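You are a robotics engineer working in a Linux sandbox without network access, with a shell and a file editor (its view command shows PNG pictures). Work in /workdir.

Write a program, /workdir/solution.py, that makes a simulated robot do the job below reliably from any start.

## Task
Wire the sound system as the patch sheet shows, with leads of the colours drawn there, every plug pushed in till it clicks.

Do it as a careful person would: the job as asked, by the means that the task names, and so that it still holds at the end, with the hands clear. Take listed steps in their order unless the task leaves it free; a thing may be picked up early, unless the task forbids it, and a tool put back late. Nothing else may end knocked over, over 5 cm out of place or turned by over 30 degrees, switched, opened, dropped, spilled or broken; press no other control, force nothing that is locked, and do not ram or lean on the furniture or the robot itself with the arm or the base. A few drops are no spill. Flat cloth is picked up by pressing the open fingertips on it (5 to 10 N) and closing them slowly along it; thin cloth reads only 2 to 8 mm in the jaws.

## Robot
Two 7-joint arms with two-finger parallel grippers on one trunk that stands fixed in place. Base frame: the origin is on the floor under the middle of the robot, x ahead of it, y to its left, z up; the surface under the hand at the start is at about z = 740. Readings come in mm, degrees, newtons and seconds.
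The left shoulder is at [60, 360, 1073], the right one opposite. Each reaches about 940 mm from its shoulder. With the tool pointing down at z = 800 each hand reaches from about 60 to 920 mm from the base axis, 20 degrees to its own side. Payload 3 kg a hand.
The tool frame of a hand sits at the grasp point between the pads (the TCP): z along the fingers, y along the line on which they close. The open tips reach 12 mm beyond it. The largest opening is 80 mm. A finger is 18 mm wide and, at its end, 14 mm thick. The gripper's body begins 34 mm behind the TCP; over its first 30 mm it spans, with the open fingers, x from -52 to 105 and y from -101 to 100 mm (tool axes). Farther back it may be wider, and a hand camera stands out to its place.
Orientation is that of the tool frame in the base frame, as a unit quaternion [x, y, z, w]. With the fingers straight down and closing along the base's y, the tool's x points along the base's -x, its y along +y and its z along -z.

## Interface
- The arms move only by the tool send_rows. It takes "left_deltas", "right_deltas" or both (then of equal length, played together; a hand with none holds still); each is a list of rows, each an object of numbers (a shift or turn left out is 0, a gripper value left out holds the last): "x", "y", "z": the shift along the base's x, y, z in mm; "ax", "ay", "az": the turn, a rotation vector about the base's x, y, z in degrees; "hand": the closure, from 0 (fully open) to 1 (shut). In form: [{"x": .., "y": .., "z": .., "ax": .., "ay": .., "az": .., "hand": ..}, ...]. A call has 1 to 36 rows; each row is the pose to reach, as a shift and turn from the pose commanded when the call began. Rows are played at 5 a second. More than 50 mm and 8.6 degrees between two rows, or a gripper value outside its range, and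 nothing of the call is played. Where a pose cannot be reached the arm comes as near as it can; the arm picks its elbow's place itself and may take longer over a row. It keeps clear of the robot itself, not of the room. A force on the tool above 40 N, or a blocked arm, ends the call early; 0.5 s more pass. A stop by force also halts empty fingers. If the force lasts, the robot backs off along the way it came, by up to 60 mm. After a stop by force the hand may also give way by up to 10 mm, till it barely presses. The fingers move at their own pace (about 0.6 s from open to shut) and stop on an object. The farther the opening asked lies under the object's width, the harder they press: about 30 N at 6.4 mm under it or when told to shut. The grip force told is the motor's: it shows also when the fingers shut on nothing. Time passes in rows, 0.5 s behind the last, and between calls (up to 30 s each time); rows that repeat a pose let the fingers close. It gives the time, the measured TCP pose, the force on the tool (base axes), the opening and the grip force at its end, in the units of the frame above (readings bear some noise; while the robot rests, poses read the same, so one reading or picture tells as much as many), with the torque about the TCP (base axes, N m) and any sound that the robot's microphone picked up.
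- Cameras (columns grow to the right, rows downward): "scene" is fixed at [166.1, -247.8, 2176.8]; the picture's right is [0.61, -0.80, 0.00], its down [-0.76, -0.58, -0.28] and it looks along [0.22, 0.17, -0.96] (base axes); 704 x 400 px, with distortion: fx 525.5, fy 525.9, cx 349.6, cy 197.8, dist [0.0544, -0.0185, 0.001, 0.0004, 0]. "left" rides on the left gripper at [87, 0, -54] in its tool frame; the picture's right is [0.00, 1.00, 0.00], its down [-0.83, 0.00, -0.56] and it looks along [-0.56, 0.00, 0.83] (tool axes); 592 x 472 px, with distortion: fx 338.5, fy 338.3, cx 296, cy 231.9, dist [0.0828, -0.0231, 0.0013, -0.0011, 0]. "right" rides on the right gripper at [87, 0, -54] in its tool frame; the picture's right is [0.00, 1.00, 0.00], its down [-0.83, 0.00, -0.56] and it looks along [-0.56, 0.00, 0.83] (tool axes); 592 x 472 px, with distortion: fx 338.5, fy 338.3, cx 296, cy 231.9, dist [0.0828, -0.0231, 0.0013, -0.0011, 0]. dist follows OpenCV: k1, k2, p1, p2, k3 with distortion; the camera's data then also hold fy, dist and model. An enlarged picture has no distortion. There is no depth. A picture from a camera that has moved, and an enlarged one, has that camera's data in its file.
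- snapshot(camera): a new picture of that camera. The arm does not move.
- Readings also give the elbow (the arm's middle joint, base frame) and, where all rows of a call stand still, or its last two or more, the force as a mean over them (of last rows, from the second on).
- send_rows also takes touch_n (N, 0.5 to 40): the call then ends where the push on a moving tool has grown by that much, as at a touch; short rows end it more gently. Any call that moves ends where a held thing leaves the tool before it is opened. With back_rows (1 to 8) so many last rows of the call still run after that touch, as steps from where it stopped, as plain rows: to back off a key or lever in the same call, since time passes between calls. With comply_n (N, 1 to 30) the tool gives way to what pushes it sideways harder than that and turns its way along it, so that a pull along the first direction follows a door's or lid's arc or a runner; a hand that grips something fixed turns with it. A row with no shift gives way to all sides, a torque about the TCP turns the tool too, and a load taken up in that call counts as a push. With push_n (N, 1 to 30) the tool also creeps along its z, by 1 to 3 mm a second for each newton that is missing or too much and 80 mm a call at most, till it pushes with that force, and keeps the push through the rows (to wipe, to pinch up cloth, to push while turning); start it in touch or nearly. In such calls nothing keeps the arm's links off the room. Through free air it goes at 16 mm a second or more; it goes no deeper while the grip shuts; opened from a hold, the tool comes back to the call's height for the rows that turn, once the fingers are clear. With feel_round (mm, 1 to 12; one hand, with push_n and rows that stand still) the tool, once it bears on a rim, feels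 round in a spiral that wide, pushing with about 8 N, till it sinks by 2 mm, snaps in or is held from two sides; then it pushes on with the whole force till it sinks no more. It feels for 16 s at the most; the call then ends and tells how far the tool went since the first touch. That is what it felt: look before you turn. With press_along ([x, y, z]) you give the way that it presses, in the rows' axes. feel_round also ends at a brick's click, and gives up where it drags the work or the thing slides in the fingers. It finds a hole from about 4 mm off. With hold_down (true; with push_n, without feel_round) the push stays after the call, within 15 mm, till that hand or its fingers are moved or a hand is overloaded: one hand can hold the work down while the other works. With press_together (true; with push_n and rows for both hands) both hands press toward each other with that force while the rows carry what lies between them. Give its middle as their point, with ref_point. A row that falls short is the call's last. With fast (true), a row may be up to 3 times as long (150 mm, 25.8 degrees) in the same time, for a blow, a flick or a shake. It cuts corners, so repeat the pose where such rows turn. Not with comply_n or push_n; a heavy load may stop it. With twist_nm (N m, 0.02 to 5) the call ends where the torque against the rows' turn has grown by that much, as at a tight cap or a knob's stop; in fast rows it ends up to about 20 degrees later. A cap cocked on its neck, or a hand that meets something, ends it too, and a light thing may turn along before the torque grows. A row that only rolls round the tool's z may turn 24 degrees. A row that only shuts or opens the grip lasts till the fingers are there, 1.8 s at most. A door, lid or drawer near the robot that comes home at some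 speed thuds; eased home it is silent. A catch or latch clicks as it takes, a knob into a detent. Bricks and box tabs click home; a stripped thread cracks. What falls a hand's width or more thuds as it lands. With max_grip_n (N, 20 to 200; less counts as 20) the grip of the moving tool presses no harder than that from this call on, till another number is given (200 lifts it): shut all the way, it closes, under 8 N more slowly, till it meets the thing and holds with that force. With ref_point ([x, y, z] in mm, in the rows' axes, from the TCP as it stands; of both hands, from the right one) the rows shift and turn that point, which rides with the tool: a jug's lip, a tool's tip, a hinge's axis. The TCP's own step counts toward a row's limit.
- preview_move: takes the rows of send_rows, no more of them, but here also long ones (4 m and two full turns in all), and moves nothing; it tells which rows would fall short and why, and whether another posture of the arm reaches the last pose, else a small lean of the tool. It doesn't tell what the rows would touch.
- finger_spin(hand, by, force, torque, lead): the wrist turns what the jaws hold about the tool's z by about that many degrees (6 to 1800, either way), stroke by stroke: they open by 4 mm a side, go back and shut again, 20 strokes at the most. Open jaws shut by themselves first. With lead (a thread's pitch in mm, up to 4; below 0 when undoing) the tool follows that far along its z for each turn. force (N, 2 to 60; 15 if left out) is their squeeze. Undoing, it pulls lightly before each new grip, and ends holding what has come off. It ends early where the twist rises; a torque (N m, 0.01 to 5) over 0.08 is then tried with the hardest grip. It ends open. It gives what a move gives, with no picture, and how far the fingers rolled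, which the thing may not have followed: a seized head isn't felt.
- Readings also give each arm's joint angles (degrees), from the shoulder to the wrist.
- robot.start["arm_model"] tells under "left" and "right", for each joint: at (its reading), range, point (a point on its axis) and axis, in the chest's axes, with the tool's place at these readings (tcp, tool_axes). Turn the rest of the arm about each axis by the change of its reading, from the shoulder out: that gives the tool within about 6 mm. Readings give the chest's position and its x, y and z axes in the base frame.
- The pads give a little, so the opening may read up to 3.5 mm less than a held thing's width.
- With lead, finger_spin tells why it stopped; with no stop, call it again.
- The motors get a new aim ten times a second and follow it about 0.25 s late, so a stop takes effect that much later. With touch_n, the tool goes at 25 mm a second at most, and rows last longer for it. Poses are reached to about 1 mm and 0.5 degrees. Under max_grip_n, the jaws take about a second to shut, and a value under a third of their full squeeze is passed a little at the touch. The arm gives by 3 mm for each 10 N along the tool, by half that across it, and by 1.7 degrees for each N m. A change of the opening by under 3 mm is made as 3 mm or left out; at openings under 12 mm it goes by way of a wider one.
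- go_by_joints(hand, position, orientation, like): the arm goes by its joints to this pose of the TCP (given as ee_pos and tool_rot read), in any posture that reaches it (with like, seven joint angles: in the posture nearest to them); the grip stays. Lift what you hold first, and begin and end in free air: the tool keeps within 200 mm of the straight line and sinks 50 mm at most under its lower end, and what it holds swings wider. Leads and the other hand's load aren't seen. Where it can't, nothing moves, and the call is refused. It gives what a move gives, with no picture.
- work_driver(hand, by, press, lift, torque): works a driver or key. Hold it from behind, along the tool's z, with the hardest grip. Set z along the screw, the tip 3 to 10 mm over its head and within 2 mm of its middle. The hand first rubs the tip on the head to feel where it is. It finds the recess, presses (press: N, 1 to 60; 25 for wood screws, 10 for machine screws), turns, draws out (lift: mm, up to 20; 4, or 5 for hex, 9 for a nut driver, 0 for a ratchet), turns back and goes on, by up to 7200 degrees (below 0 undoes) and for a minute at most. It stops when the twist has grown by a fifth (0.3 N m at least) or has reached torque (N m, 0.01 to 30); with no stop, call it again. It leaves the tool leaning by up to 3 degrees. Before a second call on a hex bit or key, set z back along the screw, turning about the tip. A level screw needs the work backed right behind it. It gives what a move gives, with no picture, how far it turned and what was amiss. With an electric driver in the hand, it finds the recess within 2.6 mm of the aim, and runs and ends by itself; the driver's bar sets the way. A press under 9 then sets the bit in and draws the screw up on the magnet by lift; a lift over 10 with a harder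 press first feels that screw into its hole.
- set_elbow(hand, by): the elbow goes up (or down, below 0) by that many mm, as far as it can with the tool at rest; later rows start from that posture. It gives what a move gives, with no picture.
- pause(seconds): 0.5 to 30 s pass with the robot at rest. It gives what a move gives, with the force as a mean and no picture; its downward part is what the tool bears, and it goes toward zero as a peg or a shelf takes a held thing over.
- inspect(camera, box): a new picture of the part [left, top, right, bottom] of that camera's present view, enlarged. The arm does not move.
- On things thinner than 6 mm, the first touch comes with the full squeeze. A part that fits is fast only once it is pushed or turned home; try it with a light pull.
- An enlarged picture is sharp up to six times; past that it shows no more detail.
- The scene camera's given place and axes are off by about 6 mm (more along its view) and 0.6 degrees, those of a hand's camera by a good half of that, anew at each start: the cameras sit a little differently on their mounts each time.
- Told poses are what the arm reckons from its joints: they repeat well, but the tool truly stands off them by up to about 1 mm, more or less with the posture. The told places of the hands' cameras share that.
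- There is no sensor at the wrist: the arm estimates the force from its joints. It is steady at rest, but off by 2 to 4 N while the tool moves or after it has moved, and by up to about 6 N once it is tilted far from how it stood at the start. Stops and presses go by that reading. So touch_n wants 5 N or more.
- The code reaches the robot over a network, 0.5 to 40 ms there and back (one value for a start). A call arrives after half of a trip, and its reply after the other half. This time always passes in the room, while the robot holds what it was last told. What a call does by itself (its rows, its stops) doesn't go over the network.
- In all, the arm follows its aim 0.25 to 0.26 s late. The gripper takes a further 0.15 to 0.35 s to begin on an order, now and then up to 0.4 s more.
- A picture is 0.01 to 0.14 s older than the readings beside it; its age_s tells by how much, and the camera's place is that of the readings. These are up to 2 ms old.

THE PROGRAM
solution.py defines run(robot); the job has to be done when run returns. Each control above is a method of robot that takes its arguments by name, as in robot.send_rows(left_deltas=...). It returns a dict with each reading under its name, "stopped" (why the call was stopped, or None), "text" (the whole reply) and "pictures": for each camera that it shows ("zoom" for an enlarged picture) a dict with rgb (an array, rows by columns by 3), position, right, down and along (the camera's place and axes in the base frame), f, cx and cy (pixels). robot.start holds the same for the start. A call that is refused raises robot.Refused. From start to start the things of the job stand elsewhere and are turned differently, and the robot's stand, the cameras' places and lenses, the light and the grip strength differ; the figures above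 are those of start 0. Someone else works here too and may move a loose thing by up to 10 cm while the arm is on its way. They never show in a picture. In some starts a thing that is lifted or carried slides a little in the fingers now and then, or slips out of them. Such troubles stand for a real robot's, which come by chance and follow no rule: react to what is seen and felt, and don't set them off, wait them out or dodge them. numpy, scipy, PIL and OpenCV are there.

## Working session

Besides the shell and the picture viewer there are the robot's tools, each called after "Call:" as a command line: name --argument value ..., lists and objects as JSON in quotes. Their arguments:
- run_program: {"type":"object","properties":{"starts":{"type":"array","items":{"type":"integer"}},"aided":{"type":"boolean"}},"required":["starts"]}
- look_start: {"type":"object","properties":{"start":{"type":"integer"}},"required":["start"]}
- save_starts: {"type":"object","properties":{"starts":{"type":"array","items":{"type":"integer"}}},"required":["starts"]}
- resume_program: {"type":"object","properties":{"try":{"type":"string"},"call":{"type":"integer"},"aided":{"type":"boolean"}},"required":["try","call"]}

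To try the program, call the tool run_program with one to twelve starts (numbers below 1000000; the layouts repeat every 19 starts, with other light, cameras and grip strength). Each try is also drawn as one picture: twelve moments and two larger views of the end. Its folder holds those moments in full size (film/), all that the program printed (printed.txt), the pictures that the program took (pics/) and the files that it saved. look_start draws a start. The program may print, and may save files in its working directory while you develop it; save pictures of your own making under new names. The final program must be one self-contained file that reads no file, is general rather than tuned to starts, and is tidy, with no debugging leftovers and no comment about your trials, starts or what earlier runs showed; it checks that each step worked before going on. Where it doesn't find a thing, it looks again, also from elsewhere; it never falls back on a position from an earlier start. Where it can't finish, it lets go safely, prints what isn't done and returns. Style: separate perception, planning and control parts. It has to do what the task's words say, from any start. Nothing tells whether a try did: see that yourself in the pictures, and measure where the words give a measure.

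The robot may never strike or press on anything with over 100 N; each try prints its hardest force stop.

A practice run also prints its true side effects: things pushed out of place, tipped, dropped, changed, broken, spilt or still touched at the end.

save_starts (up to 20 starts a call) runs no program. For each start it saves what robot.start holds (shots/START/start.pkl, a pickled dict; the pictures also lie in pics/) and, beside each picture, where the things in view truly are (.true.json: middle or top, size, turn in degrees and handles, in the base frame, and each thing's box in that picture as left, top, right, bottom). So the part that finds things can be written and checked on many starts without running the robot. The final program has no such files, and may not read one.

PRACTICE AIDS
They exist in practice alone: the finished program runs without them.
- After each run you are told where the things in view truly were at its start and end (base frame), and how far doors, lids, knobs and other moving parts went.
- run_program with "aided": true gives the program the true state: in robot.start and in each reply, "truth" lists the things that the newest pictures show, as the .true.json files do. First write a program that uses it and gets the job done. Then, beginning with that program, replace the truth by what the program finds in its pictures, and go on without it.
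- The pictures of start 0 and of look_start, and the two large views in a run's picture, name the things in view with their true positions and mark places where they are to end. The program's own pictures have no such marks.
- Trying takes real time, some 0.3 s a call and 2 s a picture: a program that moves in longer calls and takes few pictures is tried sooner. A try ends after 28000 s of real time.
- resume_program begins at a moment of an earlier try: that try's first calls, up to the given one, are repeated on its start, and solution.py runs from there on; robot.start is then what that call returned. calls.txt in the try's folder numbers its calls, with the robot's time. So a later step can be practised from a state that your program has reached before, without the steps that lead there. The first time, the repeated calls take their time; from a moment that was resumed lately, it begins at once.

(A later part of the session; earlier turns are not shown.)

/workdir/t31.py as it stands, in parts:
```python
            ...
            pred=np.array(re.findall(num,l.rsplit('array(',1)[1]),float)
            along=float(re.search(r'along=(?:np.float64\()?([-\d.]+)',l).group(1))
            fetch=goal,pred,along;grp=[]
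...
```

Call:
run_program --starts '[223,224,225,226,227,228,229,230,231,232,233,234]'

```text
start 223: the program ran to its end; ended at 838 s after 421 calls; force stops 0; side effects: none; picture: runs/045_start223/film.png
truly, at the start (base frame, mm): jack lead middle [375.0, 333.0, 743.0]; jack plug middle [516.0, 350.0, 748.0], turned -97.0 degrees; jack plug middle [508.0, 282.0, 748.0], turned -97.0 degrees; jack lead middle [351.0, 191.0, 743.0]; jack plug middle [489.0, 230.0, 748.0], turned -87.0 degrees; jack plug middle [489.0, 169.0, 748.0], turned -86.0 degrees; jack lead middle [337.0, 61.0, 746.0]; jack plug middle [477.0, 53.0, 748.0], turned 91.0 degrees; jack plug middle [449.0, -1.0, 750.0], turned 52.0 degrees; jack lead middle [362.0, -50.0, 743.0]; jack plug middle [505.0, -59.0, 748.0], turned -107.0 degrees; jack plug middle [485.0, -124.0, 748.0], turned -107.0 degrees; jack lead middle [354.0, -258.0, 745.0]; jack plug middle [486.0, -198.0, 748.0], turned -75.0 degrees; jack plug middle [493.0, -264.0, 748.0], turned -80.0 degrees; jack lead middle [374.0, -337.0, 745.0]
truly, at the end (base frame, mm): jack lead middle [449.0, 242.0, 765.0]; jack plug middle [584.0, 311.0, 786.0], turned -89.0 degrees; jack plug middle [584.0, 178.0, 786.0], turned -90.0 degrees; jack lead middle [450.0, 200.0, 764.0]; jack plug middle [584.0, 266.0, 786.0], turned -90.0 degrees; jack plug middle [584.0, 133.0, 786.0], turned -90.0 degrees; jack lead middle [459.0, -52.0, 768.0]; jack plug middle [584.0, -169.0, 786.0], turned 89.0 degrees; jack plug middle [584.0, 43.0, 786.0], turned 90.0 degrees; jack lead middle [457.0, -29.0, 767.0]; jack plug middle [584.0, 88.0, 786.0], turned -90.0 degrees; jack plug middle [584.0, -124.0, 786.0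], turned -90.0 degrees; jack lead middle [483.0, -171.0, 777.0]; jack plug middle [584.0, -2.0, 786.0], turned -90.0 degrees; jack plug middle [584.0, -340.0, 786.0], turned -90.0 degrees; jack lead middle [484.0, -214.0, 776.0]
All leads are wired.

start 224: the program ran to its end; ended at 882 s after 438 calls; force stops 0; side effects: none; picture: runs/045_start224/film.png
truly, at the start (base frame, mm): jack lead middle [433.0, 254.0, 745.0]; jack plug middle [565.0, 307.0, 748.0], turned -80.0 degrees; jack plug middle [574.0, 239.0, 748.0], turned -81.0 degrees; jack lead middle [393.0, 187.0, 745.0]; jack plug middle [534.0, 184.0, 748.0], turned -106.0 degrees; jack plug middle [519.0, 115.0, 748.0], turned -106.0 degrees; jack lead middle [399.0, 43.0, 743.0]; jack plug middle [541.0, 37.0, 748.0], turned -106.0 degrees; jack plug middle [522.0, -28.0, 748.0], turned -106.0 degrees; jack lead middle [418.0, -119.0, 743.0]; jack plug middle [560.0, -123.0, 748.0], turned -105.0 degrees; jack plug middle [542.0, -188.0, 748.0], turned -105.0 degrees; jack lead middle [393.0, -238.0, 746.0]; jack plug middle [523.0, -226.0, 750.0], turned 103.0 degrees; jack plug middle [517.0, -297.0, 748.0], turned 60.0 degrees; jack lead middle [390.0, -364.0, 743.0]
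truly, at the end (base frame, mm): jack lead middle [499.0, 183.0, 767.0]; jack plug middle [634.0, 250.0, 786.0], turned -90.0 degrees; jack plug middle [634.0, 128.0, 786.0], turned -90.0 degrees; jack lead middle [509.0, 122.0, 765.0]; jack plug middle [634.0, 205.0, 786.0], turned -90.0 degrees; jack plug middle [634.0, 83.0, 786.0], turned -90.0 degrees; jack lead middle [506.0, -67.0, 766.0]; jack plug middle [634.0, 38.0, 786.0], turned -90.0 degrees; jack plug middle [634.0, -174.0, 786.0], turned -90.0 degrees; jack lead middle [507.0, -114.0, 763.0]; jack plug middle [634.0, -7.0, 786.0], turned -90.0 degrees; jack plug middle [634.0, -219.0, 786.0], turned -90.0 degrees; jack lead middle [532.0, -226.0, 776.0]; jack plug middle [619.0, -398.0, 786.0], turned 92.0 degrees; jack plug middle [634.0, -52.0, 786.0], turned 90.0 degrees; jack lead middle [532.0, -270.0, 775.0]
All leads are wired.

start 225: the program ran to its end; ended at 757 s after 380 calls; force stops 0; side effects: none; picture: runs/045_start225/film.png
truly, at the start (base frame, mm): jack lead middle [311.0, 219.0, 743.0]; jack plug middle [433.0, 292.0, 748.0], turned -73.0 degrees; jack plug middle [453.0, 227.0, 748.0], turned -73.0 degrees; jack lead middle [374.0, 125.0, 743.0]; jack plug middle [513.0, 154.0, 748.0], turned -92.0 degrees; jack plug middle [511.0, 86.0, 748.0], turned -92.0 degrees; jack lead middle [342.0, -39.0, 743.0]; jack plug middle [467.0, 28.0, 748.0], turned -76.0 degrees; jack plug middle [484.0, -38.0, 748.0], turned -76.0 degrees; jack lead middle [366.0, -187.0, 743.0]; jack plug middle [492.0, -120.0, 748.0], turned -76.0 degrees; jack plug middle [508.0, -186.0, 748.0], turned -76.0 degrees; jack lead middle [322.0, -281.0, 743.0]; jack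 plug middle [457.0, -237.0, 748.0], turned -86.0 degrees; jack plug middle [462.0, -305.0, 748.0], turned -86.0 degrees; jack lead middle [321.0, -423.0, 743.0]
truly, at the end (base frame, mm): jack lead middle [462.0, 148.0, 768.0]; jack plug middle [584.0, 83.0, 786.0], turned -90.0 degrees; jack plug middle [584.0, 211.0, 786.0], turned -90.0 degrees; jack lead middle [449.0, 192.0, 764.0]; jack plug middle [584.0, 256.0, 786.0], turned -90.0 degrees; jack plug middle [584.0, 127.0, 786.0], turned -90.0 degrees; jack lead middle [457.0, -67.0, 763.0]; jack plug middle [584.0, 37.0, 786.0], turned -90.0 degrees; jack plug middle [584.0, -174.0, 786.0], turned -90.0 degrees; jack lead middle [456.0, -114.0, 764.0]; jack plug middle [584.0, -8.0, 786.0], turned -90.0 degrees; jack plug middle [584.0, -219.0, 786.0], turned -90.0 degrees; jack lead middle [476.0, -216.0, 772.0]; jack plug middle [584.0, -53.0, 786.0], turned -90.0 degrees; jack plug middle [571.0, -391.0, 787.0], turned -98.0 degrees; jack lead middle [474.0, -261.0, 770.0]
All leads are wired.

start 226: the program ran to its end; ended at 909 s after 451 calls; force stops 0; side effects: none; picture: runs/045_start226/film.png
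truly, at the start (base frame, mm): jack lead middle [489.0, 390.0, 746.0]; jack plug middle [588.0, 488.0, 748.0], turned -62.0 degrees; jack plug middle [632.0, 427.0, 748.0], turned -62.0 degrees; jack lead middle [430.0, 376.0, 744.0]; jack plug middle [564.0, 329.0, 748.0], turned -125.0 degrees; jack plug middle [527.0, 272.0, 748.0], turned -119.0 degrees; jack lead middle [492.0, 158.0, 743.0]; jack plug middle [625.0, 209.0, 748.0], turned -83.0 degrees; jack plug middle [633.0, 142.0, 748.0], turned -83.0 degrees; jack lead middle [418.0, 38.0, 743.0]; jack plug middle [552.0, 89.0, 748.0], turned -83.0 degrees; jack plug middle [560.0, 21.0, 748.0], turned -83.0 degrees; jack lead middle [480.0, -111.0, 745.0]; jack plug middle [616.0, -46.0, 748.0], turned -76.0 degrees; jack plug middle [613.0, -113.0, 748.0], turned -74.0 degrees; jack lead middle [460.0, -202.0, 745.0]
truly, at the end (base frame, mm): jack lead middle [548.0, 388.0, 766.0]; jack plug middle [684.0, 450.0, 786.0], turned -90.0 degrees; jack plug middle [684.0, 328.0, 786.0], turned -90.0 degrees; jack lead middle [549.0, 349.0, 764.0]; jack plug middle [684.0, 405.0, 786.0], turned -90.0 degrees; jack plug middle [684.0, 283.0, 786.0], turned -90.0 degrees; jack lead middle [556.0, 90.0, 763.0]; jack plug middle [684.0, 193.0, 786.0], turned -90.0 degrees; jack plug middle [683.0, -19.0, 786.0], turned -91.0 degrees; jack lead middle [556.0, 129.0, 765.0]; jack plug middle [684.0, 238.0, 786.0], turned -90.0 degrees; jack plug middle [684.0, 26.0, 786.0], turned -90.0 degrees; jack lead middle [584.0, -21.0, 772.0]; jack plug middle [684.0, 148.0, 786.0], turned -90.0 degrees; jack plug middle [684.0, -190.0, 786.0], turned -90.0 degrees; jack lead middle [584.0, -65.0, 774.0]
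All leads are wired.

start 227: the program ran to its end; ended at 813 s after 408 calls; force stops 0; side effects: none; picture: runs/045_start227/film.png
truly, at the start (base frame, mm): jack lead middle [467.0, 440.0, 743.0]; jack plug middle [603.0, 483.0, 748.0], turned -86.0 degrees; jack plug middle [607.0, 415.0, 748.0], turned -86.0 degrees; jack lead middle [527.0, 251.0, 744.0]; jack plug middle [638.0, 338.0, 748.0], turned -65.0 degrees; jack plug middle [669.0, 279.0, 748.0], turned -65.0 degrees; jack lead middle [523.0, 215.0, 746.0]; jack plug middle [670.0, 216.0, 748.0], turned -97.0 degrees; jack plug middle [644.0, 147.0, 748.0], turned -105.0 degrees; jack lead middle [531.0, 36.0, 743.0]; jack plug middle [650.0, 110.0, 748.0], turned -68.0 degrees; jack plug middle [676.0, 47.0, 748.0], turned -68.0 degrees; jack lead middle [425.0, -62.0, 745.0]; jack plug middle [556.0, -6.0, 748.0], turned -79.0 degrees; jack plug middle [567.0, -73.0, 748.0], turned -83.0 degrees; jack lead middle [508.0, -123.0, 743.0]
truly, at the end (base frame, mm): jack lead middle [606.0, 394.0, 776.0]; jack plug middle [734.0, 328.0, 786.0], turned -90.0 degrees; jack plug middle [734.0, 450.0, 786.0], turned 90.0 degrees; jack lead middle [599.0, 343.0, 764.0]; jack plug middle [734.0, 405.0, 786.0], turned -90.0 degrees; jack plug middle [734.0, 283.0, 786.0], turned -90.0 degrees; jack lead middle [608.0, 101.0, 765.0]; jack plug middle [734.0, 193.0, 786.0], turned -90.0 degrees; jack plug middle [734.0, -19.0, 786.0], turned -91.0 degrees; jack lead middle [608.0, 123.0, 764.0]; jack plug middle [734.0, 237.0, 786.0], turned -90.0 degrees; jack plug middle [734.0, 25.0, 786.0], turned -90.0 degrees; jack lead middle [633.0, -21.0, 774.0]; jack plug middle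 [734.0, 147.0, 786.0], turned -90.0 degrees; jack plug middle [733.0, -190.0, 787.0], turned -91.0 degrees; jack lead middle [634.0, -67.0, 772.0]
All leads are wired.

start 228: the program ran to its end; ended at 707 s after 361 calls; force stops 0; side effects: none; picture: runs/045_start228/film.png
truly, at the start (base frame, mm): jack lead middle [399.0, 239.0, 745.0]; jack plug middle [544.0, 281.0, 748.0], turned -86.0 degrees; jack plug middle [530.0, 215.0, 748.0], turned -82.0 degrees; jack lead middle [378.0, 160.0, 745.0]; jack plug middle [510.0, 167.0, 748.0], turned -104.0 degrees; jack plug middle [517.0, 103.0, 748.0], turned -102.0 degrees; jack lead middle [444.0, -84.0, 743.0]; jack plug middle [554.0, 11.0, 748.0], turned -61.0 degrees; jack plug middle [580.0, -52.0, 748.0], turned -64.0 degrees; jack lead middle [419.0, -157.0, 746.0]; jack plug middle [553.0, -115.0, 748.0], turned -88.0 degrees; jack plug middle [562.0, -182.0, 748.0], turned -87.0 degrees; jack lead middle [350.0, -220.0, 745.0]; jack plug middle [492.0, -235.0, 748.0], turned -106.0 degrees; jack plug middle [469.0, -298.0, 748.0], turned -111.0 degrees; jack lead middle [428.0, -460.0, 743.0]
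truly, at the end (base frame, mm): jack lead middle [499.0, 188.0, 764.0]; jack plug middle [634.0, 250.0, 786.0], turned -90.0 degrees; jack plug middle [634.0, 128.0, 786.0], turned -90.0 degrees; jack lead middle [499.0, 142.0, 766.0]; jack plug middle [634.0, 205.0, 786.0], turned -90.0 degrees; jack plug middle [634.0, 83.0, 786.0], turned -90.0 degrees; jack lead middle [528.0, -83.0, 766.0]; jack plug middle [634.0, -7.0, 786.0], turned -90.0 degrees; jack plug middle [634.0, -219.0, 786.0], turned -90.0 degrees; jack lead middle [535.0, -75.0, 768.0]; jack plug middle [634.0, 37.0, 786.0], turned -90.0 degrees; jack plug middle [634.0, -174.0, 786.0], turned -91.0 degrees; jack lead middle [536.0, -212.0, 772.0]; jack plug middle [634.0, -52.0, 786.0], turned -90.0 degrees; jack plug middle [634.0, -390.0, 786.0], turned -91.0 degrees; jack lead middle [534.0, -266.0, 772.0]
All leads are wired.

start 229: the program ran to its end; ended at 711 s after 368 calls; force stops 0; side effects: none; picture: runs/045_start229/film.png
truly, at the start (base frame, mm): jack lead middle [287.0, 398.0, 743.0]; jack plug middle [433.0, 378.0, 748.0], turned -109.0 degrees; jack plug middle [402.0, 332.0, 748.0], turned -104.0 degrees; jack lead middle [345.0, 232.0, 743.0]; jack plug middle [484.0, 274.0, 748.0], turned -82.0 degrees; jack plug middle [483.0, 207.0, 748.0], turned -88.0 degrees; jack lead middle [341.0, 72.0, 743.0]; jack plug middle [463.0, 146.0, 748.0], turned -73.0 degrees; jack plug middle [483.0, 81.0, 748.0], turned -73.0 degrees; jack lead middle [334.0, -42.0, 743.0]; jack plug middle [475.0, -22.0, 748.0], turned -96.0 degrees; jack plug middle [469.0, -90.0, 748.0], turned -96.0 degrees; jack lead middle [368.0, -165.0, 743.0]; jack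 plug middle [508.0, -137.0, 748.0], turned -93.0 degrees; jack plug middle [505.0, -205.0, 748.0], turned -93.0 degrees; jack lead middle [392.0, -297.0, 743.0]
truly, at the end (base frame, mm): jack lead middle [449.0, 286.0, 765.0]; jack plug middle [584.0, 350.0, 786.0], turned -90.0 degrees; jack plug middle [584.0, 228.0, 786.0], turned -90.0 degrees; jack lead middle [449.0, 245.0, 764.0]; jack plug middle [584.0, 305.0, 786.0], turned -90.0 degrees; jack plug middle [584.0, 183.0, 786.0], turned -90.0 degrees; jack lead middle [456.0, 32.0, 764.0]; jack plug middle [584.0, 138.0, 786.0], turned -90.0 degrees; jack plug middle [584.0, -75.0, 786.0], turned -90.0 degrees; jack lead middle [457.0, -14.0, 763.0]; jack plug middle [584.0, 93.0, 786.0], turned -90.0 degrees; jack plug middle [584.0, -119.0, 786.0], turned -90.0 degrees; jack lead middle [484.0, -121.0, 774.0]; jack plug middle [584.0, 48.0, 786.0], turned -90.0 degrees; jack plug middle [584.0, -290.0, 786.0], turned -90.0 degrees; jack lead middle [485.0, -167.0, 772.0]
All leads are wired.

start 230: the program ran to its end; ended at 726 s after 367 calls; force stops 0; side effects: none; picture: runs/045_start230/film.png
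truly, at the start (base frame, mm): jack lead middle [429.0, 434.0, 745.0]; jack plug middle [572.0, 467.0, 748.0], turned -89.0 degrees; jack plug middle [562.0, 404.0, 748.0], turned -87.0 degrees; jack lead middle [472.0, 352.0, 745.0]; jack plug middle [611.0, 357.0, 748.0], turned -104.0 degrees; jack plug middle [603.0, 288.0, 748.0], turned -101.0 degrees; jack lead middle [467.0, 226.0, 743.0]; jack plug middle [608.0, 204.0, 748.0], turned -113.0 degrees; jack plug middle [581.0, 141.0, 748.0], turned -113.0 degrees; jack lead middle [471.0, 58.0, 743.0]; jack plug middle [610.0, 28.0, 748.0], turned -116.0 degrees; jack plug middle [580.0, -33.0, 748.0], turned -116.0 degrees; jack lead middle [422.0, -118.0, 743.0]; jack plug middle [560.0, -82.0, 748.0], turned -89.0 degrees; jack plug middle [561.0, -150.0, 748.0], turned -89.0 degrees; jack lead middle [438.0, -303.0, 743.0]
truly, at the end (base frame, mm): jack lead middle [549.0, 331.0, 767.0]; jack plug middle [684.0, 400.0, 786.0], turned -90.0 degrees; jack plug middle [684.0, 278.0, 786.0], turned -90.0 degrees; jack lead middle [559.0, 271.0, 767.0]; jack plug middle [684.0, 355.0, 786.0], turned -90.0 degrees; jack plug middle [684.0, 232.0, 786.0], turned -90.0 degrees; jack lead middle [557.0, 44.0, 763.0]; jack plug middle [684.0, 142.0, 786.0], turned -90.0 degrees; jack plug middle [684.0, -69.0, 786.0], turned -90.0 degrees; jack lead middle [560.0, 69.0, 763.0]; jack plug middle [684.0, 187.0, 786.0], turned -90.0 degrees; jack plug middle [684.0, -24.0, 786.0], turned -91.0 degrees; jack lead middle [584.0, -71.0, 772.0]; jack plug middle [684.0, 97.0, 786.0], turned -90.0 degrees; jack plug middle [684.0, -241.0, 786.0], turned -90.0 degrees; jack lead middle [584.0, -117.0, 774.0]
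All leads are wired.

start 231: the program ran to its end; ended at 1080 s after 507 calls; force stops 0; side effects: none; picture: runs/045_start231/film.png
truly, at the start (base frame, mm): jack lead middle [383.0, 365.0, 743.0]; jack plug middle [522.0, 392.0, 748.0], turned -93.0 degrees; jack plug middle [519.0, 324.0, 748.0], turned -93.0 degrees; jack lead middle [351.0, 130.0, 744.0]; jack plug middle [455.0, 226.0, 748.0], turned -61.0 degrees; jack plug middle [489.0, 167.0, 748.0], turned -61.0 degrees; jack lead middle [336.0, 86.0, 744.0]; jack plug middle [476.0, 117.0, 748.0], turned -87.0 degrees; jack plug middle [472.0, 49.0, 748.0], turned -92.0 degrees; jack lead middle [303.0, -105.0, 743.0]; jack plug middle [422.0, -27.0, 748.0], turned -70.0 degrees; jack plug middle [445.0, -91.0, 748.0], turned -70.0 degrees; jack lead middle [385.0, -191.0, 743.0]; jack plug middle [524.0, -161.0, 748.0], turned -92.0 degrees; jack plug middle [522.0, -229.0, 748.0], turned -92.0 degrees; jack lead middle [373.0, -309.0, 743.0]
truly, at the end (base frame, mm): jack lead middle [449.0, 240.0, 765.0]; jack plug middle [584.0, 300.0, 786.0], turned -90.0 degrees; jack plug middle [584.0, 178.0, 786.0], turned -90.0 degrees; jack lead middle [449.0, 191.0, 764.0]; jack plug middle [584.0, 255.0, 786.0], turned -90.0 degrees; jack plug middle [584.0, 133.0, 786.0], turned -90.0 degrees; jack lead middle [457.0, -61.0, 762.0]; jack plug middle [584.0, 43.0, 786.0], turned -90.0 degrees; jack plug middle [584.0, -170.0, 786.0], turned -90.0 degrees; jack lead middle [515.0, -57.0, 769.0]; jack plug middle [584.0, -125.0, 787.0], turned -90.0 degrees; jack plug middle [584.0, 88.0, 786.0], turned -90.0 degrees; jack lead middle [476.0, -169.0, 771.0]; jack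 plug middle [584.0, -2.0, 786.0], turned -90.0 degrees; jack plug middle [566.0, -341.0, 786.0], turned -92.0 degrees; jack lead middle [475.0, -211.0, 773.0]
All leads are wired.

start 232: the program ran to its end; ended at 810 s after 397 calls; force stops 0; side effects: none; picture: runs/045_start232/film.png
truly, at the start (base frame, mm): jack lead middle [389.0, 439.0, 743.0]; jack plug middle [531.0, 428.0, 748.0], turned -108.0 degrees; jack plug middle [510.0, 363.0, 748.0], turned -108.0 degrees; jack lead middle [358.0, 330.0, 743.0]; jack plug middle [491.0, 279.0, 748.0], turned -125.0 degrees; jack plug middle [452.0, 223.0, 748.0], turned -125.0 degrees; jack lead middle [337.0, 137.0, 745.0]; jack plug middle [477.0, 134.0, 748.0], turned -104.0 degrees; jack plug middle [465.0, 70.0, 748.0], turned -107.0 degrees; jack lead middle [396.0, 46.0, 743.0]; jack plug middle [529.0, -2.0, 748.0], turned -124.0 degrees; jack plug middle [494.0, -59.0, 748.0], turned -125.0 degrees; jack lead middle [339.0, -203.0, 745.0]; jack plug middle [452.0, -132.0, 748.0], turned -76.0 degrees; jack plug middle [492.0, -206.0, 748.0], turned -82.0 degrees; jack lead middle [315.0, -233.0, 744.0]
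truly, at the end (base frame, mm): jack lead middle [449.0, 287.0, 766.0]; jack plug middle [584.0, 350.0, 787.0], turned -90.0 degrees; jack plug middle [584.0, 228.0, 786.0], turned -90.0 degrees; jack lead middle [449.0, 246.0, 764.0]; jack plug middle [584.0, 305.0, 786.0], turned -90.0 degrees; jack plug middle [584.0, 182.0, 786.0], turned -90.0 degrees; jack lead middle [458.0, 27.0, 763.0]; jack plug middle [584.0, 137.0, 786.0], turned -90.0 degrees; jack plug middle [584.0, -75.0, 786.0], turned -90.0 degrees; jack lead middle [457.0, -9.0, 763.0]; jack plug middle [584.0, 92.0, 786.0], turned -90.0 degrees; jack plug middle [584.0, -120.0, 786.0], turned -90.0 degrees; jack lead middle [487.0, -126.0, 771.0]; jack plug middle [584.0, 47.0, 786.0], turned -90.0 degrees; jack plug middle [584.0, -290.0, 786.0], turned -90.0 degrees; jack lead middle [488.0, -159.0, 775.0]
All leads are wired.

start 233: the program ran to its end; ended at 794 s after 388 calls; force stops 0; side effects: none; picture: runs/045_start233/film.png
truly, at the start (base frame, mm): jack lead middle [391.0, 347.0, 743.0]; jack plug middle [508.0, 427.0, 748.0], turned -69.0 degrees; jack plug middle [532.0, 364.0, 748.0], turned -69.0 degrees; jack lead middle [439.0, 210.0, 743.0]; jack plug middle [552.0, 298.0, 748.0], turned -66.0 degrees; jack plug middle [578.0, 236.0, 748.0], turned -65.0 degrees; jack lead middle [414.0, 60.0, 747.0]; jack plug middle [532.0, 137.0, 748.0], turned 131.0 degrees; jack plug middle [539.0, 82.0, 750.0], turned 89.0 degrees; jack lead middle [433.0, -5.0, 743.0]; jack plug middle [570.0, 33.0, 748.0], turned -86.0 degrees; jack plug middle [573.0, -35.0, 748.0], turned -93.0 degrees; jack lead middle [364.0, -131.0, 743.0]; jack plug middle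 [495.0, -86.0, 748.0], turned -85.0 degrees; jack plug middle [508.0, -157.0, 748.0], turned -89.0 degrees; jack lead middle [345.0, -244.0, 743.0]
truly, at the end (base frame, mm): jack lead middle [500.0, 306.0, 766.0]; jack plug middle [634.0, 359.0, 787.0], turned -90.0 degrees; jack plug middle [634.0, 233.0, 786.0], turned -90.0 degrees; jack lead middle [501.0, 324.0, 764.0]; jack plug middle [634.0, 404.0, 786.0], turned -90.0 degrees; jack plug middle [634.0, 277.0, 786.0], turned -90.0 degrees; jack lead middle [509.0, 50.0, 767.0]; jack plug middle [634.0, -69.0, 786.0], turned 89.0 degrees; jack plug middle [634.0, 142.0, 786.0], turned 90.0 degrees; jack lead middle [507.0, 73.0, 765.0]; jack plug middle [634.0, 187.0, 786.0], turned -90.0 degrees; jack plug middle [634.0, -25.0, 786.0], turned -90.0 degrees; jack lead middle [555.0, -76.0, 785.0]; jack plug middle [630.0, -249.0, 786.0], turned -93.0 degrees; jack plug middle [634.0, 97.0, 786.0], turned -89.0 degrees; jack lead middle [539.0, -120.0, 786.0]
All leads are wired.

start 234: the program ran to its end; ended at 1011 s after 500 calls; force stops 0; side effects: none; picture: runs/045_start234/film.png
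truly, at the start (base frame, mm): jack lead middle [284.0, 192.0, 743.0]; jack plug middle [424.0, 217.0, 748.0], turned -94.0 degrees; jack plug middle [420.0, 149.0, 748.0], turned -94.0 degrees; jack lead middle [393.0, 94.0, 743.0]; jack plug middle [529.0, 135.0, 748.0], turned -84.0 degrees; jack plug middle [533.0, 74.0, 748.0], turned -85.0 degrees; jack lead middle [365.0, 30.0, 745.0]; jack plug middle [511.0, 7.0, 748.0], turned -105.0 degrees; jack plug middle [477.0, -44.0, 748.0], turned -108.0 degrees; jack lead middle [329.0, -99.0, 743.0]; jack plug middle [472.0, -101.0, 748.0], turned -105.0 degrees; jack plug middle [454.0, -167.0, 748.0], turned -105.0 degrees; jack lead middle [332.0, -258.0, 743.0]; jack plug middle [474.0, -242.0, 748.0], turned -98.0 degrees; jack plug middle [464.0, -310.0, 748.0], turned -98.0 degrees; jack lead middle [363.0, -379.0, 743.0]
truly, at the end (base frame, mm): jack lead middle [473.0, 227.0, 769.0]; jack plug middle [582.0, 128.0, 786.0], turned -90.0 degrees; jack plug middle [584.0, 258.0, 786.0], turned -89.0 degrees; jack lead middle [450.0, 146.0, 763.0]; jack plug middle [584.0, 213.0, 786.0], turned -90.0 degrees; jack plug middle [584.0, 83.0, 786.0], turned -90.0 degrees; jack lead middle [457.0, -102.0, 765.0]; jack plug middle [584.0, -7.0, 786.0], turned -90.0 degrees; jack plug middle [584.0, -219.0, 786.0], turned -91.0 degrees; jack lead middle [458.0, -80.0, 764.0]; jack plug middle [584.0, 38.0, 786.0], turned -90.0 degrees; jack plug middle [584.0, -174.0, 786.0], turned -90.0 degrees; jack lead middle [484.0, -221.0, 774.0]; jack plug middle [584.0, -52.0, 786.0], turned -90.0 degrees; jack plug middle [584.0, -390.0, 787.0], turned -90.0 degrees; jack lead middle [485.0, -267.0, 772.0]
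All leads are wired.
```

```bash
cd /workdir; for r in runs/0{26,27,38,39,43,44}_start*; do n=${r##*start}; l=$((n%19)); case $l in 3|15|16|5|13) echo "L$l $r $(grep -A12 '^adjust' $r/log.txt | grep 'Unit(' | tail -1 | sed 's/np.float64//g' | cut -c1-90) | $(grep '^TRACK' $r/log.txt | sed 's/np.float64//g; s/array//g' | cut -c1-60 | tr '\n' ' ')";; esac; done | sort; ls runs/045_start225/film runs/045_start225/pics | head -30 | tr '\n' ' '
```

```text
L13 runs/026_start127   Unit(middle=array([ 680.93, -344.84,  786.  ]), yaw=(2.7525940279058525), count=3, pitch | 
L13 runs/027_start146   Unit(middle=array([ 680.75, -348.44,  786.  ]), yaw=(2.742118278686148), count=3, pitch= | 
L13 runs/038_start165   Unit(middle=array([ 681.1 , -348.08,  786.  ]), yaw=(2.684735786797388), count=3, pitch= | 
L13 runs/043_start32   Unit(middle=array([ 681.73, -347.82,  786.  ]), yaw=(2.6442120460565084), count=3, pitch | 
L13 runs/044_start32   Unit(middle=array([ 681.97, -347.3 ,  786.  ]), yaw=(2.696303860465043), count=3, pitch= | 
L15 runs/026_start129   Unit(middle=array([ 624.47, -398.3 ,  786.  ]), yaw=(2.5558764778389698), count=3, pitch | TRACK 1 (([-5.7 , -9.19,  0.  ]), (2.75)) 
L15 runs/027_start148   Unit(middle=array([ 625.35, -399.6 ,  786.  ]), yaw=(2.3929408566998887), count=3, pitch | TRACK 1 (([-20.16,  -4.24,   0.  ]), (-1.25)) TRACK 1 (([12.3 , -6.45,  0.  ]), (4.25)) TRACK 3 (([-33.17, -54.77,   0.  ]), (18.5)) TRACK 3 (([28.09,  2.81,  0.  ]), (7.75)) TRACK 1 (([-3.9 , -1.33,  0.  ]), (1.5)) 
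L15 runs/038_start167   Unit(middle=array([ 624.97, -397.06,  786.  ]), yaw=(2.54493605306997), count=3, pitch=( | TRACK 1 (([ 4.  , -0.03,  0.  ]), (-1.25)) 
L15 runs/039_start186   Unit(middle=array([ 624.82, -398.89,  786.  ]), yaw=(2.5614802353673283), count=3, pitch | 
L15 runs/043_start34   Unit(middle=array([ 625.35, -399.14,  786.  ]), yaw=(2.45582045193738), count=3, pitch=( | 
L16 runs/026_start130   Unit(middle=array([ 578.44, -390.33,  786.  ]), yaw=(-6.988091311796071), count=3, pitch | TRACK 0 (([10.99, -1.07,  0.  ]), (0.25)) 
L16 runs/038_start168   Unit(middle=array([ 576.62, -392.28,  786.  ]), yaw=(-7.286513596229833), count=3, pitch | TRACK 0 (([11.  , -0.06,  0.  ]), (0.0)) 
L3 runs/026_start136   Unit(middle=array([ 570.81, -339.03,  786.  ]), yaw=(-1.3612844526728587), count=3, pitc | TRACK 3 (([ 1.97, -2.05,  0.  ]), (0.75)) 
L3 runs/027_start155   Unit(middle=array([ 572.69, -340.23,  786.  ]), yaw=(-1.459108234144744), count=3, pitch | 
L3 runs/038_start174   Unit(middle=array([ 572.18, -339.24,  786.  ]), yaw=(-1.312401679344755), count=3, pitch | TRACK 3 (([12.28, -4.3 ,  0.  ]), (4.5)) TRACK 1 (([ 3.01, -0.03,  0.  ]), (-1.25)) 
L3 runs/039_start193   Unit(middle=array([ 571.22, -342.19,  786.  ]), yaw=(-1.4347023478294545), count=3, pitc | TRACK 3 (([ 7.  , -0.18,  0.  ]), (0.0)) TRACK 3 (([11.31, -5.4 ,  0.  ]), (5.25)) 
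L3 runs/043_start22   Unit(middle=array([ 570.88, -340.77,  786.  ]), yaw=(-1.3788158345301875), count=3, pitc | TRACK 1 (([-2.99, -1.02,  0.  ]), (2.0)) 
L3 runs/044_start22   Unit(middle=array([ 570.96, -340.78,  786.  ]), yaw=(-1.3696612344278172), count=3, pitc | 
L5 runs/026_start138   Unit(middle=array([ 636.23, -247.88,  786.  ]), yaw=(-2.5986637434993396), count=3, pitc | TRACK 0 (([ 8.  , -1.12,  0.  ]), (0.75)) 
L5 runs/039_start176   Unit(middle=array([ 636.52, -249.94,  786.  ]), yaw=(-2.8180901775302325), count=3, pitc | TRACK 0 (([ 7.98, -2.13,  0.  ]), (1.0)) 
runs/045_start225/film: 00_0s.png 01_23s.png 02_59s.png 03_88s.png 04_137s.png 05_174s.png 06_248s.png 07_317s.png 08_437s.png 09_543s.png 10_710s.png 11_757s.png  runs/045_start225/pics: 000_left.json 000_left.png 000_right.json 000_right.png 000_scene.json 000_scene.png 002_left.json 002_left.png 003_right.json 003_right.png 008_left.json 008_left.png 009_zoom.json 009_zoom.png 012_left.json 
```

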